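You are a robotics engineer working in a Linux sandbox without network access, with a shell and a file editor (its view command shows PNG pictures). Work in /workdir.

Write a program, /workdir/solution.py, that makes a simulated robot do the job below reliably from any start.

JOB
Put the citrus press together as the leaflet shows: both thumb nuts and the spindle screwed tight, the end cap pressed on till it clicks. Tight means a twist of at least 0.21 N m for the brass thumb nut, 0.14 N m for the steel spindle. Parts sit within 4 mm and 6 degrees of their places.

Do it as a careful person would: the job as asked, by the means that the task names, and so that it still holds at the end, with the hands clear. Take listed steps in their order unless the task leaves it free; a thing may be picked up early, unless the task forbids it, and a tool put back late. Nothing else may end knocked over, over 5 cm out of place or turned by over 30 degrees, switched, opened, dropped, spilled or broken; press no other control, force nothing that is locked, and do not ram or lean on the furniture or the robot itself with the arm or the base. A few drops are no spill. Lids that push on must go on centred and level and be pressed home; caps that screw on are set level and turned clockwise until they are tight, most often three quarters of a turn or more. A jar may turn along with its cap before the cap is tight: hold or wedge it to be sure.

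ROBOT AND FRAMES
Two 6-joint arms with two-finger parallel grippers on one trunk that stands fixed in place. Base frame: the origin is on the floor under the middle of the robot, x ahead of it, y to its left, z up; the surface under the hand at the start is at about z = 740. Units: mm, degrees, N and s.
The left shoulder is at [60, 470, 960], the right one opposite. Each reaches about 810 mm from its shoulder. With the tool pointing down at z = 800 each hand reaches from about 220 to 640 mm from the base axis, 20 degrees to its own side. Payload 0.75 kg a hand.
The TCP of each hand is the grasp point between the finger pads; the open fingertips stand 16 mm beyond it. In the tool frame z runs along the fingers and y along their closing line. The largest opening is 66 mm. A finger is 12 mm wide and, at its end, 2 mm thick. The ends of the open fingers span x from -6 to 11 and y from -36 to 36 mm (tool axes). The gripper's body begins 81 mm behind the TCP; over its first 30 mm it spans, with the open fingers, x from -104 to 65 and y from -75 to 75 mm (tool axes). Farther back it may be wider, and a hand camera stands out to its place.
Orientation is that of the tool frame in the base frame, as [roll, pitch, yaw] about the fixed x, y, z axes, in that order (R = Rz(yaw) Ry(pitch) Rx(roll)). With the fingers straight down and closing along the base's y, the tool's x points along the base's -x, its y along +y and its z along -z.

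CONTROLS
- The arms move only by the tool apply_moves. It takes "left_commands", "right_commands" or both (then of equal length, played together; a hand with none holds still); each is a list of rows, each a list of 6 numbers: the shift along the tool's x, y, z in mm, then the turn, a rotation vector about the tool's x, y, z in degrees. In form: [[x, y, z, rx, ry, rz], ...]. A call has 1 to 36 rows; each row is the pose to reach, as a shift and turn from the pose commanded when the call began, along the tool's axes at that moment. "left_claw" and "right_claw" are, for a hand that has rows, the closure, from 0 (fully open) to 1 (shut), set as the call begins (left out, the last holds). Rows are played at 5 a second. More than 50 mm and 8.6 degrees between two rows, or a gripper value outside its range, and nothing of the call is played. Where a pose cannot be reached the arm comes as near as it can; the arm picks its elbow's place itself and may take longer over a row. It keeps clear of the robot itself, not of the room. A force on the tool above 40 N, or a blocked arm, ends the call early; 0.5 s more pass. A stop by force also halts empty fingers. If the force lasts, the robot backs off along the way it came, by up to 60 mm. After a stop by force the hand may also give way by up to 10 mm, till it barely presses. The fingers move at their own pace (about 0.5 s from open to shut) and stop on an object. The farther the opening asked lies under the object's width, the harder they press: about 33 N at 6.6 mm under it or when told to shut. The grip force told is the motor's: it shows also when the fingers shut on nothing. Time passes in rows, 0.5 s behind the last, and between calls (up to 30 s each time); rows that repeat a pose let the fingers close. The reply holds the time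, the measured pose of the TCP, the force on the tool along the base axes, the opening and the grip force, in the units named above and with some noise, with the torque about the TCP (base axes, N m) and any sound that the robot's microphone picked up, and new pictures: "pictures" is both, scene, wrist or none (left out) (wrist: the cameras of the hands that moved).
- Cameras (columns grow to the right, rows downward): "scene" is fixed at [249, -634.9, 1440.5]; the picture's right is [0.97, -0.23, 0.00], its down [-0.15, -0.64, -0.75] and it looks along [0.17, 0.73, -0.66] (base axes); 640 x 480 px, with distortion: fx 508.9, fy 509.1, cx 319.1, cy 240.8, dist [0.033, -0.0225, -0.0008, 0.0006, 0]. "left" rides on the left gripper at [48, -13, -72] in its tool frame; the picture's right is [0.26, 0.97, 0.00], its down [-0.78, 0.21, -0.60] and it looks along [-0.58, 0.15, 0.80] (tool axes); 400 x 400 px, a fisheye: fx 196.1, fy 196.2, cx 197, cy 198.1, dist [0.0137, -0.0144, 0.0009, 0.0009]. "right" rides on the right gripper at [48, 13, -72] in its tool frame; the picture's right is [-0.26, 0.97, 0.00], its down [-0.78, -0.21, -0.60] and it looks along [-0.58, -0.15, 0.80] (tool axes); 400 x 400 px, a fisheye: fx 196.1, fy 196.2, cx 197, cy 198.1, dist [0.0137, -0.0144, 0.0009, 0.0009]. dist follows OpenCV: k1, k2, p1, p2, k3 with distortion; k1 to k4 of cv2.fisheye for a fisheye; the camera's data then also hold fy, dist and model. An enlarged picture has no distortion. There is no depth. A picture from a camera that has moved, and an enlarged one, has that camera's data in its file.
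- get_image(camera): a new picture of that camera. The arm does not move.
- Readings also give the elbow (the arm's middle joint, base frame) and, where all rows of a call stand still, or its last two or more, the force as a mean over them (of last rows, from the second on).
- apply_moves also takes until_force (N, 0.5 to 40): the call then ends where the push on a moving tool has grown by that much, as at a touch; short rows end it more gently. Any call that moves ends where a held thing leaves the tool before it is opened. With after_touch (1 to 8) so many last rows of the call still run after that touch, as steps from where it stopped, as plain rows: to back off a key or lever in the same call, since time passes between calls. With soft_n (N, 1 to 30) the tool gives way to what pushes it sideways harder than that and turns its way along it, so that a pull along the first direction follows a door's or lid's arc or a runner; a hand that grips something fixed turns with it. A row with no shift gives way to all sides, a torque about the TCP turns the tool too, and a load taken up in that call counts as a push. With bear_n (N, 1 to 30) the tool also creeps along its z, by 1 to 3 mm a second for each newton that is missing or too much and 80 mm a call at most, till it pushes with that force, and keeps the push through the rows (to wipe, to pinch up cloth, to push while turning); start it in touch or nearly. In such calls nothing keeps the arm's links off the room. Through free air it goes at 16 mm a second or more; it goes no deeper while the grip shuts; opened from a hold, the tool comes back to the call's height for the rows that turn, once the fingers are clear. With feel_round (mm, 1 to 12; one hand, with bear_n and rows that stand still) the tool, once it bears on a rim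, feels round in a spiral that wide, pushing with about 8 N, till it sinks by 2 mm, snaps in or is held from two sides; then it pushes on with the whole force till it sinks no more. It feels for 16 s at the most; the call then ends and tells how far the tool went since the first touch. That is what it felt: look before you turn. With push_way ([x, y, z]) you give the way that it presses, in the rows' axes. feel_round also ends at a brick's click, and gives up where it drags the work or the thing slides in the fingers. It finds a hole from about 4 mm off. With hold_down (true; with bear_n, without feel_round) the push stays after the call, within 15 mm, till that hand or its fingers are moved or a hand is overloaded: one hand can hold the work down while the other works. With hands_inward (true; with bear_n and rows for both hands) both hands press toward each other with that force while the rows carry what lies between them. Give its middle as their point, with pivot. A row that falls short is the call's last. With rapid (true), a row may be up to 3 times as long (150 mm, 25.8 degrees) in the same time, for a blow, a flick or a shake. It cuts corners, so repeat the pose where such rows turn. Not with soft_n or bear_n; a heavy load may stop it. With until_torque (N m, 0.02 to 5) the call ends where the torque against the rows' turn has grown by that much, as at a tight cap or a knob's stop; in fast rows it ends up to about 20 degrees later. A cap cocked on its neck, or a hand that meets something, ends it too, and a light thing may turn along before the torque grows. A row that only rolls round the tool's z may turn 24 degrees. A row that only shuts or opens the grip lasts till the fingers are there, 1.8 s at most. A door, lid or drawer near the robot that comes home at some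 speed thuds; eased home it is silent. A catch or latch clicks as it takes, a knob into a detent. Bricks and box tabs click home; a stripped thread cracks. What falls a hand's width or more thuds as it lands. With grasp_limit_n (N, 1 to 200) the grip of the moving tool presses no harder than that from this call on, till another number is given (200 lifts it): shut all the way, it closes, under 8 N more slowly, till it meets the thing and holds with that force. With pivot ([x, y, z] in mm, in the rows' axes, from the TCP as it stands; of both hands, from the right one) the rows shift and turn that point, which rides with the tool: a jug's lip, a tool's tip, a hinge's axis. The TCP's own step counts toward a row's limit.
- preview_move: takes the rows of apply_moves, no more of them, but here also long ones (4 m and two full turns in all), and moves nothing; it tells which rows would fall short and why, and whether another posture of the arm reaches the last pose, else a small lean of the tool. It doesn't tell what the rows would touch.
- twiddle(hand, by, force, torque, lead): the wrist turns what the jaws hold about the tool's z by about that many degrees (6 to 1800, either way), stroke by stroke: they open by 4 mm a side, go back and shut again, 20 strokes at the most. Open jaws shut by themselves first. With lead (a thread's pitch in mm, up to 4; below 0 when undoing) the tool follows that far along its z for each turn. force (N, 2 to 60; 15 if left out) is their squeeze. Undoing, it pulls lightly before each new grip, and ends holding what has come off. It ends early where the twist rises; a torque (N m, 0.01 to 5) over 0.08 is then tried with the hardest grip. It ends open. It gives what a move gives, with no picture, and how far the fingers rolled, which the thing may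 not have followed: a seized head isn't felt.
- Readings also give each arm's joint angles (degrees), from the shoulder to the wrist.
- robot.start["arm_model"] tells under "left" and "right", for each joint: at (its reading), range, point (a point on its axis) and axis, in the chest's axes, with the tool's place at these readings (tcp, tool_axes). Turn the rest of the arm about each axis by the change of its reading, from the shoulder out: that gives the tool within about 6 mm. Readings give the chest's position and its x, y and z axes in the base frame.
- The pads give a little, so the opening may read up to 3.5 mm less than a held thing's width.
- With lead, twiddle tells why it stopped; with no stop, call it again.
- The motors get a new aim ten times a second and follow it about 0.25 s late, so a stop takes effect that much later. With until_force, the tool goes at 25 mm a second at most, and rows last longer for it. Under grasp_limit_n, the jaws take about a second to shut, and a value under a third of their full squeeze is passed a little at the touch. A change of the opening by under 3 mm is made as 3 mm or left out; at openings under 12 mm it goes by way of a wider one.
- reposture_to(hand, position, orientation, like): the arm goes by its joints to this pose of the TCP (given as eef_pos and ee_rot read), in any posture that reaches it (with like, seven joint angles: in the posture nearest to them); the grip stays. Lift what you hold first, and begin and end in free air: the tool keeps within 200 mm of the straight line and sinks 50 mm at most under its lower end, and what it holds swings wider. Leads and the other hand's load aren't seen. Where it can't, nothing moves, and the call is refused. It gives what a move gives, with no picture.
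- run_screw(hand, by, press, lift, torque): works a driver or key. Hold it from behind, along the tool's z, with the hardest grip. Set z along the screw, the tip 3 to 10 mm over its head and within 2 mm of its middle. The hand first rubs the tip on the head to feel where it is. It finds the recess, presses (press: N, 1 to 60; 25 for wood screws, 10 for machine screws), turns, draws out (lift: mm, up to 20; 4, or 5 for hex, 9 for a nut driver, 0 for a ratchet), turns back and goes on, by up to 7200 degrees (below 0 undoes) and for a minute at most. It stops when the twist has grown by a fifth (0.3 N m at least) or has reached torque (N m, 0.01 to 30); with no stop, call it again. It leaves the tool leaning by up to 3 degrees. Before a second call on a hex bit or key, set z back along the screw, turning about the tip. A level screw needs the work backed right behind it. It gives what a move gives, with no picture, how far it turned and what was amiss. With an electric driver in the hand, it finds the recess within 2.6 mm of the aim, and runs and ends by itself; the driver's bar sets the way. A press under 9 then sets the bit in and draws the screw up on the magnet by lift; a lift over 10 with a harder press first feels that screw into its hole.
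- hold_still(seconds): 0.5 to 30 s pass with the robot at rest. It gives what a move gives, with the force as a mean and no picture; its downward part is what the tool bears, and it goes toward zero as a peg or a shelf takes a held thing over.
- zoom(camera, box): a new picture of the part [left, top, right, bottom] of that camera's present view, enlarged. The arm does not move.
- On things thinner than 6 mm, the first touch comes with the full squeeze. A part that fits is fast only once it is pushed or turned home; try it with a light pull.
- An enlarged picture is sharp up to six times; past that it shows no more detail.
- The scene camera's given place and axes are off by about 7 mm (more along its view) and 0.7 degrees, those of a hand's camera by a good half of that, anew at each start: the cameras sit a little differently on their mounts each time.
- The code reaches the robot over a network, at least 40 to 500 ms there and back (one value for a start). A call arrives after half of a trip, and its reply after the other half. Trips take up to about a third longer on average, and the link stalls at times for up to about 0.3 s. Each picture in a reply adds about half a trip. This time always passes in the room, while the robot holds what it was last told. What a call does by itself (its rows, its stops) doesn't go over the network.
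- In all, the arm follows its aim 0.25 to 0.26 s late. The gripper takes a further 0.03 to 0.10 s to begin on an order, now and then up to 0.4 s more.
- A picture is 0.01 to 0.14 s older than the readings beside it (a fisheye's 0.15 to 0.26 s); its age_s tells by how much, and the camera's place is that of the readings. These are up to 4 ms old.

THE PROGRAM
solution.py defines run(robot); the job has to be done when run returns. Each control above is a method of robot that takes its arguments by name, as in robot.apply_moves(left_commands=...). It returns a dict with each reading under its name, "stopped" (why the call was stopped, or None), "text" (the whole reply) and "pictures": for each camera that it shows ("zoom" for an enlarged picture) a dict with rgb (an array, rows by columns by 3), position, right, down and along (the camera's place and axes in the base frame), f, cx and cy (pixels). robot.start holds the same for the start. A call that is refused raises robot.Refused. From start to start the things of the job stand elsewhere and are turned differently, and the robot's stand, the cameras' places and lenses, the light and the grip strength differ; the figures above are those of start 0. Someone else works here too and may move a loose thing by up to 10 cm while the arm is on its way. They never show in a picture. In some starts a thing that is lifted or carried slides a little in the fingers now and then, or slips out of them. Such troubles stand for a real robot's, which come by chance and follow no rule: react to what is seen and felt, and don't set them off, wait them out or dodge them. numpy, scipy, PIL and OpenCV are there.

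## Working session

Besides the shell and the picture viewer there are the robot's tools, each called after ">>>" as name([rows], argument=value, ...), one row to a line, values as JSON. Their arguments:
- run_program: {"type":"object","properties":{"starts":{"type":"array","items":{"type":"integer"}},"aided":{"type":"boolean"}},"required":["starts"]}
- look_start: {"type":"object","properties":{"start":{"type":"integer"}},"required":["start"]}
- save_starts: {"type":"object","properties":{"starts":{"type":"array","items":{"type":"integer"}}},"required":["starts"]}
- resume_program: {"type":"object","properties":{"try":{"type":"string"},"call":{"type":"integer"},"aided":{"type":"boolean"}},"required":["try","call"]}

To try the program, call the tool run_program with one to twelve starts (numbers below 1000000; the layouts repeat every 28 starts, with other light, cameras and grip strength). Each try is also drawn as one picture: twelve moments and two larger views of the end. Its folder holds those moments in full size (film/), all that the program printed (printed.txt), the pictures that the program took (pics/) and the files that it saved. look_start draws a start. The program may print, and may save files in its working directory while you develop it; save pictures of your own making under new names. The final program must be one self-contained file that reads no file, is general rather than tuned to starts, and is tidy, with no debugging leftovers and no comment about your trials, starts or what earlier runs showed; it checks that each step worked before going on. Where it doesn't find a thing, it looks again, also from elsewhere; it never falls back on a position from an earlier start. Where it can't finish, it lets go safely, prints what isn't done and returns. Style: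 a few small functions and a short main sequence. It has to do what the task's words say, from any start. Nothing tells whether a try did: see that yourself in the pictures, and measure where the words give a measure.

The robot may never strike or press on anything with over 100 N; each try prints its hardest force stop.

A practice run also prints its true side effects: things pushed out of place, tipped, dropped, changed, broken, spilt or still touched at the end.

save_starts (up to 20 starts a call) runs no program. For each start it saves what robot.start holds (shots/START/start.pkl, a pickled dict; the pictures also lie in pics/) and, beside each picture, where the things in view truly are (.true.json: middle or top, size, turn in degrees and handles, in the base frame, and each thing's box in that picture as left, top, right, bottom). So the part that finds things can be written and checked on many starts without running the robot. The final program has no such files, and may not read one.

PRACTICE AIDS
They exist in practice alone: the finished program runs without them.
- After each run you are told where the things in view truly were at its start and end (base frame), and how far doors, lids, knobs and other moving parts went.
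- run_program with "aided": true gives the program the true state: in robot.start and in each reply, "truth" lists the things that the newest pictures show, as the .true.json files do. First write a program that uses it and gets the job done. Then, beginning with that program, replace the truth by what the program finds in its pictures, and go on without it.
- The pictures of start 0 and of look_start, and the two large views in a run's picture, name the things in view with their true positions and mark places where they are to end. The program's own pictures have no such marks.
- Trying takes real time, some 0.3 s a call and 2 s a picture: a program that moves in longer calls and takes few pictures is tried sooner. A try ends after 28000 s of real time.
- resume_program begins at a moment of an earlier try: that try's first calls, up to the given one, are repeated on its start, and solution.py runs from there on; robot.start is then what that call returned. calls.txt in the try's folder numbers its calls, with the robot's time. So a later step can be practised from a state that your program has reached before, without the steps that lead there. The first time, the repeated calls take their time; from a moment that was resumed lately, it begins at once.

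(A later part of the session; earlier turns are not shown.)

```bash
cd /workdir; cat src/h_*.py src/i_*.py src/j_*.py src/k_*.py
```

```text
# ---------------------------------------------------------------- searching the table

CELL = 3.0
WHOLE_TABLE = np.array([[200.0, -560.0], [800.0, 560.0]])


def colour_map(outlooks, colour, area, height):
    """Seen from above: how much each cell of the area has that colour at that height."""
    size, total = np.ceil(np.ptp(area, axis=0) / CELL).astype(int)[::-1], np.float32([0, 0.1])
    cells = np.array([[0, CELL, area[0, 0]], [CELL, 0, area[0, 1]], [0, 0, TABLE + height], [0, 0, 1]])
    for view, weight in outlooks.items():
        lens = np.array([[view.focal, 0, view.centre[0], 0], [0, view.focal, view.centre[1], 0], [0, 0, 2, 0]])
        total = total + cv2.warpPerspective(np.dstack([view.colour(colour) * weight, weight]),
                                            lens @ inv(view.camera.pose) @ cells, size,
                                            flags=cv2.INTER_LINEAR | cv2.WARP_INVERSE_MAP)
    return total[..., 0] / total[..., 1]


def footprint(kind, T):
    """A filter that answers to the part's outline from above and against what lies round it."""
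    spots = np.round(carry(T, kind.skin)[:, :2] / CELL).astype(int)
    half = abs(spots).max() + 4
    inside = np.zeros((2 * half + 1, 2 * half + 1), np.float32)
    inside[tuple((spots + half).T)] = 1
    inside = cv2.morphologyEx(inside, cv2.MORPH_CLOSE, None)
    around = cv2.dilate(inside, None, iterations=3) - cv2.dilate(inside, None)
    return inside / inside.sum() - around / around.sum()


def yaws_of(kind, rest):
    return np.arange(0, kind.symmetry or (1 if abs(rest[2, 2]) > 0.99 else 360), 12 if kind.symmetry else 20)


def colour_hints(kind, rest, outlooks, area):
    """Likely places of a part by its colour alone: (strength, x and y, yaw)."""
    top = min(carry(rest, kind.solids[0].skin(10))[:, 2].max(), 60)
    evidence = colour_map(outlooks, kind.colour, area, top if kind.symmetry else 0.75 * top)
    if not kind.symmetry:
        wide = cv2.morphologyEx(cv2.morphologyEx(evidence, cv2.MORPH_CLOSE, np.ones((5, 5))), cv2.MORPH_OPEN, np.ones((25, 25)))
        evidence = np.maximum(evidence - cv2.dilate(wide, np.ones((5, 5))), 0)
    yaws = yaws_of(kind, rest)
    answers = np.array([cv2.filter2D(evidence, -1, footprint(kind, about("z", yaw) @ rest)) for yaw in yaws])
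    merit, hints = answers.max(0).ravel(), []
    places = grid(*[np.arange(n) for n in evidence.shape]) * CELL + area[0]
    while len(hints) < 4 + 2 * kind.count and merit.max() > max([0.06] + [0.3 * hint[0] for hint in hints]):
        k = merit.argmax()
        hints.append((merit[k], places[k], yaws[answers.reshape(len(yaws), -1)[:, k].argmax()]))
        merit[norm(places - places[k], axis=1) < 12 + kind.radius / 2] = 0
    return hints


def edge_vote(kind, T, views, others, lifts=(0,)):
    """Shifts a part about T to where the views show most of its edges: (merit, pose)."""
    steps = np.arange(-1, 1.01, 1.5 / (9 + kind.radius / 6)) * (9 + kind.radius / 6)
    offsets, middle = grid(steps, steps, lifts), carry(T, kind.bounds.middle)
    total, count = np.zeros((len(steps), len(steps), len(lifts))), 30
    for view in views:
        back = inv(view.camera.pose)
        edges = view.edges_of(kind, back @ T, others, gap=4 + kind.radius / 12)
        if len(edges):
            pixels, normals = view.trace(back @ T, edges)
            slid = view.project(carry(back, middle + offsets)) - view.project(carry(back, middle))
            votes = view.edginess(pixels + slid[:, None], normals).sum(1).reshape(total.shape)
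            total += (votes + maximum_filter(votes, (3, 3, 1))) / 2
            count += len(edges)
    return total.max() / count, shift(*offsets[total.argmax()]) @ T


def best_views(views, point, count):
    """Those views that show a point most directly and from nearest."""
    def rank(view):
        way = point - view.camera.pose[:3, 3]
        return norm(way) * (1 + angle(way, -UP) / 60) * (1 + 3 * ramp(view.off_middle(point), 0.35, 0.7))

    return sorted((view for view in views if view.off_middle(point) < 0.7 and view.visible(point[None], [])[0]), key=rank)[:count]


def clearance(points, kind, T):
    """How far points of the table are, at least, from the outline of a part at T."""
    return Hull(carry(T, kind.skin[::2])[:, :2]).beyond(points)


def vote_round(kind, rest, place, yaw, views, others, odd):
    """The best (merit, pose) near a hint, over the turns of the part and, if odd, over its heights."""
    def vote(place, yaw, lifts=(0,)):
        return (*edge_vote(kind, shift(*place, TABLE) @ about("z", yaw) @ rest, views, others, lifts), yaw)

    yaws = yaw + np.arange(0, kind.symmetry, 90) if kind.symmetry else yaws_of(kind, rest)
    if any(other.kind is RACK and clearance(place, RACK, other.pose) < 0 for other in others):
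        best = max((vote(place, yaw, np.arange(5, 36, 2.5) if len(yaws) == 1 else (35,)) for yaw in yaws), key=first)
    else:
        best = max((vote(place, yaw) for yaw in yaws), key=first)
        if odd and len(yaws) == 1:
            best = max((best[0] + 0.04, *best[1:]), vote(place, yaw, np.arange(5, 21, 2.5)), key=first)
    for step in (6, 3, 1.5) if len(yaws) > 1 else ():
        place, lift = carry(best[1], kind.bounds.middle)[:2], (best[1][2, 3] - rest[2, 3] - TABLE,)
        best = max(best, vote(place, best[2] - step, lift), vote(place, best[2] + step, lift), key=first)
    return best[:2]


def right_way_round(T, views):
    """The spindle's pose T, or its reverse if the darker end is not the threaded one."""
    lead = 0
    for view in views:
        ends = [view.project(carry(inv(view.camera.pose) @ T, grid((-2, 0, 2), (-2, 0, 2), range(z, z + 16, 2))))
                for z in (6, 48)]
        if view.shows(np.array(ends)).all():
            thread, stub = (view.image[tuple(pixels.astype(int).T[::-1])].mean() for pixels in ends)
            lead += np.log(stub / thread)
    return T if lead >= 0 else T @ shift(z=70.5) @ about("x", 180)


def support(views, kind, T, doubt, others):
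    """The share of a part's edges that the views show, were it at about T."""
    fits = [fit(view, kind, inv(view.camera.pose) @ T, doubt, others) for view in views]
    return np.mean([seen.found for seen in fits if seen] or [0])


def candidates(kinds, views, area, others, odd=False):
    """Where the views may show such parts: (merit, kind, pose), best first; a sure one has a merit
    over 1.2. With odd they may also have fallen over or lie on something."""
    solid = [other for other in others if other.kind is not RACK]
    outlooks, found = {view: view.uncovered(solid) for view in views}, []
    for kind in kinds:
        for rest in kind.rests[:None if odd else 1]:
            for strength, place, yaw in colour_hints(kind, rest, outlooks, area):
                near = best_views(views, np.r_[place, TABLE + 20], 5)
                around = [other for other in others if norm(other.middle[:2] - place) < 120 + other.kind.bounds.radius]
                merit, T = vote_round(kind, rest, place, yaw, near, around, odd)
                if merit > 0.15:
                    T = right_way_round(T, near[:3]) if kind is SPINDLE and T[2, 2] < 0.5 else T
                    merit += support(near[:4], kind, T, spread(2, 1), around)
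                    found.append((merit + 0.25 * min(strength, 0.6) - 0.05 * (T[2, 2] < -0.9), kind, T))
    return sorted(found, key=first, reverse=True)


def clashes(kind, T, others):
    """Whether a part at T would be partly inside one of the others."""
    def sunk(kind, T, other, other_T):
        return other.holds(carry(inv(other_T) @ T, kind.skin)).mean()

    return any(sunk(kind, T, other.kind, other.pose) > 0.15 or sunk(other.kind, other.pose, kind, T) > 0.15
               or norm(other.middle - carry(T, kind.bounds.middle)) < 14 for other in others)


# ---------------------------------------------------------------- looking

BALL = np.vstack([np.eye(3), -np.eye(3), unit(grid(*[[-1.0, 1.0]] * 3))])


class World:
    """The robot, the things on the table, and what is known of both."""

    def __init__(self, robot):
        self.robot, self.belief, self.things, self.base, self.rounds = robot, Belief(), [], None, 0
        self.table, self.tabletop = Node(shift(z=TABLE)), None
        self.heard, self.trying, self.failed = "", None, []
        self.leeway = 0  # by how much a grasp may cut into the margins
        self.arms = [Arm(self, name) for name in SIDES]

    def call(self, control, **arguments):
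        try:
            reply = getattr(self.robot, control)(**arguments)
        except self.robot.Refused as refusal:
            raise Refusal(f"{control} was refused: {refusal}") from refusal
        for arm in self.arms:
            arm.read(reply)
        self.heard += str(reply.get("heard", ""))
        return reply

    def settle(self, thing, T, mm=2.0, degrees=2.0):
        """Notes that a thing lies at about T."""
        flat = thing.kind.at_rest(T)
        T, noise = (T, spread(mm, 2 * degrees)) if flat is None else (flat, spread((mm, mm, 0.1), (0.05, 0.05, degrees)))
        thing.parent, thing.local = self.table, shift(z=-TABLE) @ T
        self.belief.define(thing, about_point(noise, inv(T) @ shift(*carry(T, thing.kind.bounds.middle))))
        if thing not in self.things:
            self.things.append(thing)

    def lose(self, thing):
        self.things.remove(thing)
        self.belief.forget(thing)

    def mistrust(self, thing):
        """Allows for a thing having been nudged on the table, or having slid in the fingers."""
        if thing.parent is self.table:
            self.settle(thing, thing.pose, 4, 5)
        elif thing.parent in self.arms:
            thing.parent.let_slide(400)
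        else:
            self.belief.loosen(thing, spread(2, 3))

    def loose(self):
        return [thing for thing in self.things if thing.parent is self.table and thing.kind not in (BASE, RACK)]

    def refine(self, view, thing, least=0.45, tries=2):
        """Corrects the belief by the thing's edges in this view. Tells whether they were found;
        None if too little of it shows to tell."""
        if view is None:
            return None
        expected, slopes = relative(view.camera, thing)
        others = [other for other in self.things if other is not thing]
        seen = fit(view, thing.kind, expected, 2 * self.belief.doubt(slopes) + spread(0.3, 0.3), others, tries)
        if seen is None or seen.found < least * thing.kind.crispness or seen.surprise > 5:
            return False if seen and seen.count > 70 else None
        self.belief.measure(view.camera, thing, seen.pose, seen.weight, seen.pull)
        return True

    def examine(self, arm, centre, radius, tries=2):
        """Looks at a spot and refines all that shows there: {thing: whether it was found}."""
        view = arm.zoom(centre + radius * BALL)
        near = [thing for thing in self.things
                if thing.kind.bounds.beyond(carry(inv(thing.pose), centre)) < 1.3 * radius]
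        return {thing: self.refine(view, thing, tries=tries) for thing in near}


# ---------------------------------------------------------------- ways through the room

MARGINS = [1, 1, 3, 3, 3, 2, 12, 12, 8, 3]  # for the arm's pieces, and for what it holds
LEAFLET = 680.0  # it stands behind the parts, and no nearer than this
COLUMN_SKINS = [solid.skin(5) for solid in BASE.solids[1:]]
MIDDLE = np.array([520.0, 20.0, 830.0])
POSTS = {"left": (330, 370, 1070), "right": (330, -210, 1070)}


class Room:
    """What one arm has to keep clear of just now; or with some things supposed at other poses, or gone."""

    def __init__(self, arm, supposed=()):
        self.arm, self.held = arm, None if arm.held in dict(supposed) else arm.held
        poses = {**{thing: thing.pose for thing in arm.world.things if thing is not arm.held}, **dict(supposed)}
        things = [(thing.kind, T) for thing, T in poses.items() if T is not None]
        self.clouds = [(carry(T, kind.skin), 0) for kind, T in things]
        self.clouds += [(carry(T, skin), 5) for kind, T in things if kind is BASE for skin in COLUMN_SKINS]
        self.clouds += [(carry(T, hull.skin), 25) for T, hull in arm_pieces(-arm.side, arm.other.joints, OPEN)]
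        self.middles = np.array([(cloud.min(0) + cloud.max(0)) / 2 for cloud, _ in self.clouds])
        self.radii = np.array([norm(np.ptp(cloud, axis=0)) / 2 + berth for cloud, berth in self.clouds])
        self.leaflet = max([LEAFLET] + [thing.middle[0] + thing.kind.radius + 10 for thing in arm.world.things])

    def gaps(self, q, opening):
        """What is left, beyond the margins, between each piece of the arm and all that is near it."""
        pieces, held, gaps = arm_pieces(self.arm.side, q, opening), self.held, []
        pieces += [(pieces[0][0] @ held.local, held.kind.bounds)] if held else []
        for (T, hull), margin in zip(pieces, MARGINS):
            corners, back = carry(T, hull.corners), inv(T)
            heights = corners[:, 2] - TABLE
            found = [heights.min(), self.leaflet - (corners[:, 0] - 0.45 * heights).max(),
                     PLATFORM.beyond(corners).min()]
            apart = norm(self.middles - carry(T, hull.middle), axis=1) - self.radii - hull.radius
            for cloud, berth in itertools.compress(self.clouds, apart < 30):
                found.append(hull.beyond(carry(back, cloud)).min() - berth)
            gaps += [gap - margin for gap in found]
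        return np.array(gaps)


def routes(start, end):
    """Ever more roundabout ways between two sets of joint angles."""
    yield [start, end]
    chance = np.random.default_rng(0)
    for lift in (10, 20, 35):
        raised = [q - [0, min(lift, q[1] + 90), 0, 0, 0, 0] for q in (start, end)]
        yield from ([start, *via, end] for via in (raised[:1], raised[1:], raised))
    for _ in range(30):
        via = (start + end) / 2 + chance.uniform(-1, 1, 6) * [35, 25, 25, 50, 40, 50] - [0, 20, 0, 0, 0, 0]
        yield [start, np.clip(via, JOINT_RANGE[0] + 15, JOINT_RANGE[1] - 15), end]


def travel(arm, goal):
    """Takes the arm through free air to these joint angles."""
    if abs(goal - arm.joints).max() < 2:
        arm.way_out = arm.pose
        return
    room = Room(arm)
    at_ends = min(room.gaps(q, arm.gap).min() for q in (arm.joints, goal))
    for least in (min(20, at_ends - 2), min(5, at_ends - 2)):
        for route in routes(arm.joints, goal):
            path = sweep(arm.side, route)
            if all(room.gaps(q, arm.gap).min() >= least for q in path):
                arm.way_out = None
                arm.fly(path)
                arm.way_out = arm.pose
                return
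    raise Trouble(f"no free way for the {arm.name} arm")


def facing(arm, place, target, spins=(0, 180), past=18):
    """The easiest joint angles that turn the camera on the target, with the hand at place and the
    fingers pointing so many degrees past it."""
    poses = [pointing(place, target, spin) @ about("y", past) for spin in spins]
    return max((q for T in poses for q in postures(arm.side, T)), key=lambda q: min(ease(q), 35) - 0.1 * norm(q[3:]))


def stand_by(arm):
    """Takes the arm to its post, from where it watches the press."""
    base = arm.world.base
    travel(arm, facing(arm, POSTS[arm.name], base.middle + 20 * UP if base else MIDDLE))


def attend(arm, height):
    """Takes the arm to its post, so that no finger hides the press at that height."""
    travel(arm, facing(arm, POSTS[arm.name], carry(arm.world.base.pose, (0, 0, height)), past=2))


# ---------------------------------------------------------------- getting to know the table

# Where the left hand looks from; the right hand's places are their mirror images.
OUTLOOKS = [((380, 120, 1090), -20, 5), ((540, 110, 1070), -35, 25), ((570, 330, 1090), -10, 15), ((340, 330, 1120), 0, 0)]
BASE_LOOKS = [((330, 130, 1070), 80), ((380, 260, 1050), 170), ((450, 300, 1060), -70)]
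TILE = 200


def tiles(arm, area):
    """Views of those squares of the area that lie well before the arm's camera."""
    counts = np.ceil(np.ptp(area, axis=0) / TILE).astype(int)
    half, views = np.ptp(area, axis=0) / counts / 2, []
    eye, ahead = Camera(arm).pose[:3, 3], Camera(arm).pose[:3, 2] + arm.pose[:3, 2]
    for middle in grid(*[np.linspace(a + h, b - h, n) for (a, b), h, n in zip(area.T, half, counts)], [TABLE]):
        if angle(middle - eye, ahead) < 40 and norm(middle - eye) < 580:
            views.append(arm.zoom(middle + grid(*[(-h - 15, h + 15) for h in half], (0, 50))))
    return [view for view in views if view]


def red_patches(views):
    """Rough poses for the base: those of the widest red patches, without what hangs on to them."""
    red = np.uint8(colour_map({view: view.uncovered([]) for view in views}, "red", WHOLE_TABLE, 15) > 0.45)
    depth = cv2.distanceTransform(cv2.morphologyEx(red, cv2.MORPH_CLOSE, np.ones((7, 7))), cv2.DIST_L2, 5)
    cores = cv2.findContours(np.uint8(depth > 0.62 * depth.max()), cv2.RETR_EXTERNAL, cv2.CHAIN_APPROX_SIMPLE)[0]
    return [shift(*np.multiply(middle[::-1], CELL) + WHOLE_TABLE[0], TABLE) @ about("z", 90 * (wide > high) - turn)
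            for middle, (wide, high), turn in map(cv2.minAreaRect, sorted(cores, key=cv2.contourArea)[:-3:-1])]


def sight_base(view, T, others):
    """Fits the base near T, however far off it truly is along the line of sight."""
    for (tilt, turn), far in itertools.product(((3, 0), (6, 0), (4, 90)), (1, 0.88, 1.13, 0.77)):
        expected, doubt = inv(view.camera.pose) @ T @ about("z", turn), spread(8, (tilt, tilt, 6))
        expected[:3, 3] *= far
        doubt[:3, :3] += np.outer(*[0.05 * inv(expected)[:3, 3]] * 2)
        seen = fit(view, BASE, expected, doubt, others, 12)
        if seen and seen.found > 0.68 and seen.count > 250:
            return seen
    return None


def lock_on(arm):
    """Finds the base with a camera whose own pose may still be off by some degrees, and ties the two together."""
    world = arm.world
    for T in red_patches(tiles(arm, WHOLE_TABLE)):
        view = arm.zoom(carry(T, 1.15 * np.vstack(BASE.outlines)))
        if seen := view and sight_base(view, T, [thing for thing in world.things if thing.parent is world.base]):
            T = view.camera.pose @ seen.pose
            if world.base is None:
                world.base = Thing(BASE)
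                world.settle(world.base, shift(*T[:2, 3], TABLE) @ about("z", heading(T[:2, 0])), 100, 20)
            half_turn = about("z", 180 * (world.base.pose[:3, 0] @ T[:3, 0] < 0))
            weight = transfer(half_turn) @ seen.weight @ transfer(half_turn)
            world.belief.measure(view.camera, world.base, seen.pose @ half_turn, weight)
            return True
    return False


def sees_base(arm, tries):
    return arm.world.refine(arm.zoom(arm.world.base.middle + 140 * BALL), arm.world.base, 0.64, tries)


def find_base(world):
    """Looks with both cameras where the base is."""
    if not any([sees_base(arm, 30) for arm in world.arms]):
        world.settle(world.base, world.base.pose, 40, 20)
        if not any([lock_on(arm) or sees_base(arm, 60) for arm in world.arms]):
            raise Trouble("the base was not found")


def calibrate(arm):
    """Looks at the base from all round, which shows how far the arm's joints are off."""
    world, mirror, seen = arm.world, np.array([1, arm.side, 1]), int(lock_on(arm))
    for k, (place, spin) in itertools.product((0, 1, -0.5), BASE_LOOKS):
        place, spin = np.add(place, (-30 * k, -40 * k, 20 * abs(k))) * mirror, (spin - 40 * k) * arm.side
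        travel(arm, facing(arm, place, world.base.middle if world.base else MIDDLE, [spin]))
        seen += seen and sees_base(arm, 20) or lock_on(arm)
        if seen == 4:
            return
    if seen < 2:
        raise Trouble("the base was not found")


def overview(arm):
    """Views of the arm's side of the table from above, from somewhat other places each time."""
    world, views = arm.world, []
    aside = about("z", 137 * world.rounds)[:3, 0] * 35 * bool(world.rounds)
    for place, yaw, tilt in OUTLOOKS:
        T = leaning((place + aside) * [1, arm.side, 1], yaw * arm.side, tilt)
        with contextlib.suppress(Trouble):
            travel(arm, postures(arm.side, T)[0])
        sees_base(arm, 4)
        views += tiles(arm, WHOLE_TABLE)
    arm.wood = wood_tint([view.image for view in views])
    stand_by(arm)
    return views


def missing(world):
    kinds = [thing.kind for thing in world.things]
    return [kind for kind in LOOSE for _ in range(kind.count - kinds.count(kind))]


def search(world, views, area):
    """Adds to the known things those missing ones that the views show in the area."""
    for odd, enough in ((False, 1.28), (True, 1.1), (True, 0.98)):
        for merit, kind, T in candidates(dict.fromkeys(missing(world)), views, area, world.things, odd):
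            if merit > enough and kind in missing(world) and not clashes(kind, T, world.things):
                thing = Thing(kind)
                world.settle(thing, T)
                for view in best_views(views, thing.middle, 3):
                    world.refine(view, thing)


def tabletop(world, views):
    """The table before the leaflet. Its edges lie beyond the things' middles, where it gets darker most steeply."""
    light = colour_map({view: view.uncovered([]) for view in views}, "table", WHOLE_TABLE, 0)
    middles = (np.array([thing.middle[:2] for thing in world.things]) - WHOLE_TABLE[0]) / CELL
    low, high = np.clip([middles.min(0), middles.max(0)], 4, np.subtract(light.shape, 5)).astype(int)
    rise_x = np.median((light[4:] - light[:-4])[:, low[1]:high[1]], 1)
    rise_y = np.median((light[:, 4:] - light[:, :-4])[low[0]:high[0]], 0)
    near, right, left = rise_x[:low[0]].argmax(), rise_y[:low[1]].argmax(), high[1] + rise_y[high[1] - 2:].argmin() - 2
    (near, right), (_, left) = (np.array([(near, right), (near, left)]) + 2) * CELL + WHOLE_TABLE[0]
    return Hull(grid((near, LEAFLET), (right, left)))


def survey(world):
    for arm in world.arms:
        arm.follow(sweep(arm.side, [arm.joints, arm.joints - [0, 12, 0, 0, 0, 0]]))
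    for arm in world.arms:
        stand_by(arm)
    views = []
    for arm in world.arms:
        calibrate(arm)
        views += overview(arm)
    search(world, views, WHOLE_TABLE)
    world.tabletop = tabletop(world, views)


def look_round(world):
    """Checks that the loose things still are where they were, and searches for those that are not."""
    world.rounds += 1
    views = [view for arm in world.arms for view in overview(arm)]
    for thing in world.loose():
        world.settle(thing, thing.pose, 1, 1)
        if sum(bool(world.refine(view, thing, 0.5)) for view in best_views(views, thing.middle, 5)) < 2:
            world.lose(thing)
    search(world, views, WHOLE_TABLE)
```

```bash
cd /workdir; cat src/l_*.py src/m_*.py src/n_*.py
```

```text
# ---------------------------------------------------------------- choosing a grasp

# A way to hold a part: its width there, how far down the fingers may reach, the tilts of the tool, how
# far from the middle, by how much more the tool tilts on its way out of the press, the tool's spins,
# and a cost for a poor view or hold of the part.
Grip = namedtuple("Grip", "width low tilts off swing spins poor", defaults=[(0, 0), 0, (0, 180), 0])
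GRIPS = {DISH: [Grip(58, 6.5, (0, 25, 35, 45)), Grip(58, 6.5, (45,), swing=30)],
         BEAKER: [Grip(56, 46, (0, 25, 35, 50, 60)), Grip(56, 46, (50,), swing=28)],
         SLEEVE: [Grip(22, 60, (0, 35, 55, 62))],
         BRACKET: [Grip(58, 1.5, (0, 10, 25, 35, 44))],
         CONE: [Grip(58, 21, (0, 25, 35, 45, 60))],
         SIEVE: [Grip(54, 8.5, (0, 25, 35, 45))],
         REAMER: [Grip(36, 9, (0, 25, 35, 45)), Grip(36, 5, (70,), poor=1)],
         SPRING: [Grip(19.6, 36, (35, 55), spins=(0,)), Grip(19.6, 36, (0,), poor=2.2),
                  Grip(19.6, 36, (35, 55), spins=(180,), poor=1)],
         PLATE: [Grip(56, 1.5, (0, 25, 35, 44))],
         BRIDGE: [Grip(30, 2.5, (0, 25, 35, 44))],
         NUT: [Grip(29.4, 6, (0, 25, 38, 48))],
         SPINDLE: [Grip(26, 29, (0, 25, 40, 55, 70, 90, 125, 140)), Grip(15.5, 25.5, (90,), (-12, 0), spins=(90, -90), poor=0.25),
                   *(Grip(15.5, 25.5, (90,), (-8.5, 10 * side), spins=(90 * side,), poor=2) for side in (1, -1))],
         WHEEL: [Grip(54.8, 2, (0, 25, 35, 45))],
         CAP: [Grip(20, 2.5, (0, 25, 35, 48)), Grip(20, 6, (37,))],
         BASE: [Grip(9, 46, (66, 72), (22, 0)), Grip(9, 60, (66,), (22, 0))]}
# For parts that have fallen upside down: the width, and how far down the fingers may reach.
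UPSIDE_DOWN = {DISH: (58, 2), BEAKER: (50.5, 30), CONE: (58, 1.5), SIEVE: (54, 1.5), NUT: (29.4, 1.5), CAP: (20, 4)}
HOVER = 90

Visit = namedtuple("Visit", "cost frame above")
Move = namedtuple("Move", "cost thing arm hold pick place")


class Hold:
    """The tool's pose on a part that stands at rest."""

    def __init__(self, grip, tilt, spin, rest=np.eye(4)):
        T = leaning((*grip.off, 0), 0, tilt, spin) @ inv(PAD if tilt else shift(z=PAD[2, 3]))
        tips = np.vstack([finger(sign, grip.width).corners[:4] for sign in (1, -1)])
        self.pose = inv(rest) @ shift(z=grip.low - carry(T, tips)[:, 2].min()) @ T
        self.width, self.opening, self.tilt = grip.width, np.clip(grip.width + 16, 36, OPEN), tilt
        self.swing, self.cost = grip.swing, min(tilt, 60) / 30 + grip.swing / 60 + grip.poor


def holds_on(grips, rest=np.eye(4)):
    return [Hold(grip, tilt, spin, rest) for grip in grips for tilt in grip.tilts for spin in grip.spins if tilt or not spin]


HOLDS = {kind: holds_on(grips) for kind, grips in GRIPS.items()}
for each, (width, low) in UPSIDE_DOWN.items():
    HOLDS[each] += holds_on([Grip(width, low, (0, 25, 40, 48))], each.rests[-1])


def upside_down(thing):
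    return thing.kind in UPSIDE_DOWN and thing.pose[2, 2] < -0.8


def turns_of(kind, T):
    """The frames that leave a part at T as it is."""
    level = kind.symmetry or abs(T[2, 2]) > 0.998
    step = kind.symmetry or (5 if abs(T[2, 2]) < 0.2 else 15)
    return [T @ about("z", turn + (0 if level else heading(T[2]))) for turn in range(0, 360, step)]


def best_visit(room, frames, hold, rise):
    """Of the part's frames, the one on which the hand can best come straight down by rise."""
    side, error, leeway, options, best = room.arm.side, room.arm.joints - room.arm.command, room.arm.world.leeway, [], None
    for frame in frames:
        T = frame @ hold.pose
        for q in postures(side, T) if T[2, 2] < -0.3 else ():
            top = shift(z=rise) @ T @ about("y", hold.swing * np.sign(T[2, 0]) * (rise > HOVER))
            path = ease(q - error) > -leeway and straight(side, q, top, 25)
            worst = min(map(ease, np.array([q] + path) - error)) if path else 0
            if path and worst > 0.3 - leeway:
                options.append((2 * ramp(worst, 30, 0) ** 2 + norm(q[3:]) / 300 + 3 * abs(T[2, 1]), frame, [q] + path))
    for cost, frame, path in sorted(options, key=first):
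        if best and cost > best.cost:
            break
        crowding = 0
        for q in path:
            gaps = room.gaps(q, hold.opening)
            lacking = max(-gaps.min(), 0)
            crowding = max(crowding, (ramp(gaps, 14, 0) ** 2).sum() + 3 * lacking + 100 * (lacking > leeway))
            if crowding > 100:
                break
        if crowding < 100 and (best is None or cost + crowding / 2 < best.cost):
            best = Visit(cost + crowding / 2, frame, path[-1])
    return best


def visits(world, thing, T, supposed=()):
    """For a thing supposed at T: a function that gives an arm's best visit with a hold, or None."""
    room, frames = functools.cache(lambda arm: Room(arm, {**dict(supposed), thing: T})), turns_of(thing.kind, T)
    in_press = clearance(T[:2, 3], BASE, world.base.pose) < 0
    rise = max(TABLE + TIP + 25 - T[2, 3], 35) if in_press else HOVER
    return functools.cache(lambda arm, hold: best_visit(room(arm), frames, hold, rise))


def best_move(world, thing, picks, places):
    moves = [Move(hold.cost + pick.cost + place.cost + 0.7 * world.failed.count((arm, hold)), thing, arm, hold, pick, place)
             for arm in world.arms for hold in HOLDS[thing.kind]
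             if (place := places(arm, hold)) and (pick := picks(arm, hold))]
    return min(moves, key=lambda move: move.cost, default=None)


def spots(world, thing, kept_free=(), lean=None):
    """Free poses for a thing on the table, outside the outlines to be kept free; the handiest first.
    At a lean at which it cannot rest, it tips over by itself when it is let go."""
    kind, axes = thing.kind, [np.arange(a, b, CELL) for a, b in WHOLE_TABLE.T]
    cells, places = grid(*axes), grid(np.arange(240, 690, 15.0), np.arange(-450, 460, 15.0))
    room = np.min([clearance(cells, other.kind, other.pose) - 15 * (other.kind is BASE)
                   for other in world.things if other is not thing] + [hull.beyond(cells) for hull in kept_free], 0)
    room = np.where(world.tabletop.beyond(cells) < -12, room, 0).reshape(len(axes[0]), -1)
    reaches = [norm(places - shoulder(side)[:2], axis=1) for side in (1, np.sign(thing.middle[1] + 1e-6))]
    awkward, options = sum(ramp(far, 480, 780) ** 2 + ramp(far, 330, 200) for far in reaches), []
    lean = (180 if upside_down(thing) else 90 * (kind is SPINDLE)) if lean is None else lean
    rest = next((T for T in kind.rests if abs(angle(T[:3, 2], UP) - lean) < 8), about("y", lean))
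    rest = shift(z=-carry(rest, kind.skin)[:, 2].min()) @ rest
    for yaw in np.arange(0, kind.symmetry or 1, 15) if abs(rest[2, 2]) > 0.99 else np.arange(0, 360, 45):
        under = (places[:, None] + carry(about("z", yaw) @ rest, kind.skin[::5])[:, :2] - WHOLE_TABLE[0]) / CELL
        free = room[tuple(np.clip(under.round().astype(int), 0, np.subtract(room.shape, 1)).T)].min(0)
        merit = np.where(free > 12, ramp(free, 0, 60) - awkward, -np.inf)
        while np.isfinite(merit.max()):
            options.append((merit.max(), shift(*places[merit.argmax()], TABLE) @ about("z", yaw) @ rest))
            merit[norm(places - places[merit.argmax()], axis=1) < 40] = -np.inf
    return [T for _, T in sorted(options, key=first, reverse=True)]


def move_aside(world, thing, free):
    """A move that takes a thing to one of the first of these spots, if there is one."""
    here = visits(world, thing, thing.pose)
    moves = (best_move(world, thing, here, visits(world, thing, spot)) for spot in itertools.islice(free, 40))
    return next(filter(None, moves), None) if best_move(world, thing, here, here) else None


def relay(world, thing, here, there, lean=None):
    """The best move of a thing to a spot from where a second move takes it there; (cost, move) or None."""
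    relays = []
    for spot in spots(world, thing, (), lean)[:40 + 2 * (lean or 0)] if best_move(world, thing, here, here) else ():
        between = visits(world, thing, spot)
        second = len(relays) < 3 and best_move(world, thing, between, there)
        if move := second and best_move(world, thing, here, between):
            relays.append((move.cost + second.cost, move))
    return min(relays, key=first, default=None)


def turn_over(world, thing):
    """A move that lays an upside-down thing on its side, from where it can be stood up; or takes it to more room."""
    upright = visits(world, thing, spots(world, thing, (), 0)[0])
    found = relay(world, thing, visits(world, thing, thing.pose), upright, 90)
    return found[1] if found else move_aside(world, thing, spots(world, thing))


def next_move(world, things, goal):
    """The move that takes one of the things to goal; else one to a spot from where it can get there;
    else one that makes room. Tells whether it is the first of these."""
    ends = [(thing, visits(world, thing, thing.pose), visits(world, thing, goal)) for thing in things]
    if direct := [move for end in ends if (move := best_move(world, *end))]:
        return min(direct, key=first), True
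    if relays := [found for end in ends if (found := relay(world, *end))]:
        return min(relays, key=first)[1], False
    if move := upside_down(things[0]) and turn_over(world, things[0]):
        return move, False
    thing, here, _ = ends[0]
    crowded = goal if best_move(world, thing, here, here) else thing.pose
    near = sorted(set(world.loose()) - {thing}, key=lambda other: norm(other.middle - crowded[:3, 3]))
    for k, other in enumerate(near[:5], 1):
        freed = visits(world, thing, crowded, dict.fromkeys(near[:k]))
        free = (T for T in spots(world, other) if norm((T - crowded)[:2, 3]) > 60 + norm(other.middle - crowded[:3, 3]))
        if move := best_move(world, thing, freed, freed) and move_aside(world, other, free):
            return move, False
    raise Trouble(f"the {thing.kind.name} cannot be got to its place")


# ---------------------------------------------------------------- taking and putting down

def raised(T, by):
    return shift(z=by) @ T


def steer(arm, T, within=1.0, step=20):
    """Brings the tool to T, with a few corrections if need be."""
    for tries in range(6):
        miss = norm(twist(arm.pose, T).reshape(2, 3), axis=1).max()
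        if miss < within + 3 * (tries == 5):
            return
        arm.go(T, step=step)
    raise Trouble(f"the {arm.name} hand stays {miss:.0f} mm off its aim")


def sees(arm, thing):
    """Looks for a thing, and if need be again, allowing for it having moved a little."""
    for tries in (2, 16):
        if arm.world.examine(arm, thing.middle, thing.kind.bounds.radius + 8 + tries, tries).get(thing):
            return True
        arm.world.mistrust(thing)
    return False


def confirm(arm, thing):
    if not sees(arm, thing):
        raise Trouble(f"the {thing.kind.name} is not where it was")


def shut(arm, thing, hold):
    arm.hold = hold
    arm.play([arm.command] * 4, grasp_limit_n=200, **{arm.name + "_claw": 1})
    if not -5 < arm.gap - hold.width < 2:
        raise Trouble(f"the fingers shut to {arm.gap} mm on the {thing.kind.name}")


def grasp(arm, thing, hold, aim):
    """Shuts the fingers on a thing, which centres it between them. Aim is the tool's intended pose on it."""
    off = twist(thing.pose @ aim, arm.pose) * [1, 0, 1, 0, 1, 0]
    shut(arm, thing, hold)
    arm.held, thing.parent, thing.local = thing, arm, inv(moved(aim, off))
    arm.world.belief.define(thing, about_point(spread((1, 0.3, 1), (1, 4, 1)), aim @ PAD))


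def approach(arm, thing, hold, visit):
    """Brings the open fingers down round a thing. Gives the tool's intended pose on it."""
    aim = inv(thing.pose) @ visit.frame @ hold.pose
    travel(arm, visit.above)
    arm.open(hold.opening)
    confirm(arm, thing)
    clear = carry(thing.pose, thing.kind.skin)[:, 2].max() + 26 - (thing.pose @ aim)[2, 3]
    clear = min(clear, arm.pose[2, 3] - (thing.pose @ aim)[2, 3])
    arm.way_out = raised(thing.pose @ aim, arm.pose[2, 3] - (thing.pose @ aim)[2, 3])
    arm.go(raised(thing.pose @ aim, clear))
    confirm(arm, thing)
    steer(arm, raised(thing.pose @ aim, clear), 2)
    steer(arm, thing.pose @ aim, 1.2, step=8)
    return aim


def lift_out(arm, first_rise=15):
    """Takes the hand straight up a little, then back the way that it came down."""
    arm.go(raised(arm.pose, first_rise), step=6)
    if arm.way_out is not None and arm.way_out[2, 3] > arm.pose[2, 3] + 5:
        arm.go(arm.way_out)


def pick(move):
    arm, thing = move.arm, move.thing
    arm.world.heard, arm.world.trying = "", (arm, move.hold)
    grasp(arm, thing, move.hold, approach(arm, thing, move.hold, move.pick))
    lift_out(arm)
    confirm(arm, thing)


def tool_for(arm, goal):
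    """The tool pose that puts the held thing at goal, turned about its axis as it is now."""
    turn, symmetry = heading((inv(goal) @ arm.held.pose)[:2, 0]), arm.held.kind.symmetry
    return goal @ about("z", round(turn / symmetry) * symmetry if symmetry else turn) @ inv(arm.held.local)


def offset(thing, goal):
    """How far the thing's underside is from goal: sideways at the worst end, in height, and its tilt."""
    T, reach = inv(goal) @ thing.pose, COLUMN * bool(thing.kind.symmetry)
    ends = carry(T, [(x * np.sign(T[0, 0]), 0, 0) for x in (-reach, reach)]) - [(-reach, 0, 0), (reach, 0, 0)]
    return norm(ends[:, :2], axis=1).max(), ends[:, 2].max(), angle(T[:3, 2], UP)


def watch(arm):
    """Looks with both cameras at the underside of the held thing, and at what lies round it."""
    world, thing = arm.world, arm.held
    ends, radius = ((-COLUMN, COLUMN), 32) if thing.kind.symmetry else ((0,), max(thing.kind.radius + 10, 30))
    for each in (arm, arm.other):
        found = [world.examine(each, carry(thing.pose, (x, 0, 5)), radius).get(thing) for x in ends]
        if False in found and True not in found and not sees(each, thing) and each is arm:
            raise Trouble(f"the {thing.kind.name} is not in the fingers as it was")


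def align(arm, goal, within):
    for _ in range(4):
        sideways, height, tilt = offset(arm.held, goal)
        if sideways < within and abs(height) < 2.5 and tilt < 1.5:
            return
        arm.go(tool_for(arm, goal), step=12)


def let_go(arm):
    """Opens the fingers and takes them out."""
    arm.held = None
    arm.open(arm.hold.opening)
    lift_out(arm, 25)


def put_down(arm, visit):
    """Carries the held thing to a spot on the table."""
    thing, spot = arm.held, visit.frame
    travel(arm, visit.above)
    sees(arm, thing)
    arm.go(tool_for(arm, raised(spot, 12)))
    sees(arm, thing)
    steer(arm, tool_for(arm, raised(spot, 6)), 2, step=8)
    arm.go(tool_for(arm, raised(spot, -3)), step=3, touching=True)
    arm.world.settle(thing, spot, 3, 3)
    let_go(arm)
    confirm(arm, thing)
    stand_by(arm)


def set_down(move):
    pick(move)
    put_down(move.arm, move.place)


# ---------------------------------------------------------------- bringing the base within reach
# The nuts and the spindle are turned with the left hand upright over them. Where the base stands
# too far off for that, the hand pulls it nearer by one column, and it trails behind.

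STATION = np.array([380.0, 90.0])
STRIDE, FARTHEST = 10, 45  # in mm, and in strides
STRIDES = 10  # in one pull; in longer ones the column creeps out of the fingers


def within_reach(T, spare=0):
    far = norm(carry(T, grid((-COLUMN, 0, COLUMN), [0], [0]))[:, :2] - shoulder(1)[:2], axis=1)
    return (far + spare < [535, 510, 535]).all()


def trailed(T, x, way):
    """The base's pose after a short pull on the column at x."""
    turn = np.degrees(x * way @ T[:3, 1] / (COLUMN ** 2 + 76 ** 2))
    return shift(*way) @ T @ shift(x) @ about("z", turn) @ shift(-x)


class Pull:
    """A straight pull on one column that brings the base within reach."""

    def __init__(self, world, x, way):
        self.world, self.x, self.way, self.trail = world, x, way, [world.base.pose]
        while not within_reach(self.trail[-1], 12) and len(self.trail) < FARTHEST:
            self.trail.append(trailed(self.trail[-1], x, STRIDE * way))
        self.outlines = [Hull(carry(T, BASE.outlines[0])[:, :2]) for T in self.trail]
        self.arm, self.hand, self.hold, self.visit = None, [], None, None

    def nearest(self, thing, T, strides=FARTHEST):
        """How near the base comes to a thing at T, less what is allowed for its straying."""
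        points = carry(T, thing.kind.skin[::3])[:, :2]
        gaps = [outline.beyond(points).min() for outline in self.outlines[:strides + 2]]
        return min(gap - min(10 + k, 22, gaps[0] - 3 + k / 2) for k, gap in enumerate(gaps))

    def cost(self):
        hit = [thing.kind for thing in self.world.things if thing.kind is not BASE and self.nearest(thing, thing.pose) < 0]
        overhang = self.world.tabletop.beyond(self.outlines[-1].corners).max()
        if RACK in hit or overhang > 15 or not within_reach(self.trail[-1]):
            return np.inf
        return sum(3 if kind.symmetry else 1 for kind in hit) + len(self.trail) / 20 + norm(self.trail[-1][:2, 3] - STATION) / 120

    def find_grasp(self, arm):
        """Chooses how this hand takes the column, were the loose things out of the way."""
        base, gone, self.arm = self.world.base, dict.fromkeys(self.world.loose()), arm
        frames = [base.pose @ shift(self.x) @ about("z", turn) for turn in range(0, 360, 15)]
        frames = [frame for frame in frames if angle(frame[:3, 0], -self.way) < (50 if arm.side > 0 else 120)]
        options = [(visit.cost + hold.cost, hold, visit) for hold in HOLDS[BASE]
                   if (visit := best_visit(Room(arm, gone), frames, hold, TIP - 15))]
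        for strides, (_, self.hold, self.visit) in itertools.product((FARTHEST, STRIDES), sorted(options, key=first)):
            T, trail = self.visit.frame @ self.hold.pose, self.trail[1:strides + 1]
            down = straight(arm.side, self.visit.above, T)
            along = down and straight(arm.side, down[-1], shift(*self.way * STRIDE * (len(trail) - 0.1)) @ T, STRIDE)
            if along and all(Room(arm, {**gone, base: T}).gaps(q, self.hold.opening).min() > 0 for q, T in zip(along, trail)):
                self.hand = down[-6:] + along
                return True
        return False

    def blocked_by(self, thing, T, strides=FARTHEST):
        room = Room(self.arm, {**dict.fromkeys(self.world.things), thing: T})
        return self.nearest(thing, T, strides) < 0 or any(
            room.gaps(q, self.hold.opening).min() < 3 for q in self.hand[:strides + 7])

    def cuts_off(self, thing, T):
        """Whether the base, at the end of its way, keeps both hands from a thing at T."""
        world = self.world
        there = visits(world, thing, T, {**dict.fromkeys(world.loose()), world.base: self.trail[-1]})
        return not any(there(arm, hold) for arm in world.arms for hold in HOLDS[thing.kind])

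    def set_aside(self, thing, strides=FARTHEST):
        """A move that takes a thing out of the way of so many strides, if there is one."""
        free = (T for T in spots(self.world, thing, self.outlines[:strides + 2:3])
                if not self.blocked_by(thing, T, strides) and not self.cuts_off(thing, T))
        return move_aside(self.world, thing, free)

    def clearing(self):
        """The move that has to come before the pull, if any; and whether things are left that block
        its first strides, or that it cuts off."""
        things = sorted(self.world.loose(), key=lambda thing: (not thing.kind.symmetry, -thing.middle[2]))
        blockers = [thing for thing in things if self.blocked_by(thing, thing.pose)]
        urgent = [thing for thing in blockers if self.blocked_by(thing, thing.pose, STRIDES)]
        rescues = [self.set_aside(thing) for thing in things if thing not in blockers and self.cuts_off(thing, thing.pose)]
        moves = itertools.chain(map(self.set_aside, blockers), (self.set_aside(thing, STRIDES) for thing in urgent), rescues)
        move = next(filter(None, moves), None)
        return move, urgent and not move, not all(rescues)


def choose_pull(world):
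    """The best pull, and the move that has to come before it, if any."""
    home = heading(shoulder(1) - world.base.middle)
    pulls = [Pull(world, x, about("z", home + turn)[:3, 0]) for x in (-COLUMN, COLUMN) for turn in range(-40, 66, 7)]
    pulls, makeshift = sorted(((pull.cost(), pull) for pull in pulls), key=first), None
    for arm, (cost, pull) in itertools.product(world.arms, pulls):
        if cost < np.inf and pull.find_grasp(arm):
            move, blocked, cuts_off = pull.clearing()
            if not blocked and not cuts_off:
                return pull, move
            makeshift = makeshift or not blocked and (copy.copy(pull), move)
    if not makeshift:
        raise Trouble("the base cannot be pulled within reach")
    return makeshift


def strain(arm, T):
    """Commands the tool to T from the command that stands, whatever holds it back."""
    goal = arm.commands_for(min(postures(arm.side, T), key=lambda q: norm(q - arm.joints))).mean(0)
    arm.play(sweep(arm.side, [arm.command, (arm.command + goal) / 2, goal]))


def tow(pull):
    """Pulls the base some way, and looks where it has got to."""
    world, arm = pull.world, pull.arm
    base, T, strides = world.base, world.base.pose, min(len(pull.trail) - 1, STRIDES)
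    approach(arm, base, pull.hold, pull.visit)
    shut(arm, base, pull.hold)
    start, lead, out = arm.pose, 5 * pull.way, arm.way_out
    with contextlib.suppress(Trouble):  # an arm that is held back too far ends this pull early
        for far in STRIDE * np.minimum(np.arange(1.5, strides + 4, 1.5), strides + 0.5):
            before, aim = arm.pose, shift(*pull.way * far) @ start
            strain(arm, shift(*lead) @ aim)
            lead = np.clip(lead + (aim - arm.pose)[:3, 3] * [0.7, 0.7, 0], -70, 70)
            T = trailed(T, pull.x, (arm.pose - before)[:3, 3] * [0.88, 0.88, 0])
    arm.way_out = shift(*(arm.pose - start)[:2, 3]) @ out
    world.settle(base, T, 6, 8)
    strain(arm, arm.pose)
    let_go(arm)
    stand_by(arm)
    find_base(world)


def bring_base_near(world):
    for _ in range(24):
        if within_reach(world.base.pose):
            return
        pull, move = choose_pull(world)
        if move:
            set_down(move)
        else:
            tow(pull)
    raise Trouble("the base did not come within reach")
```

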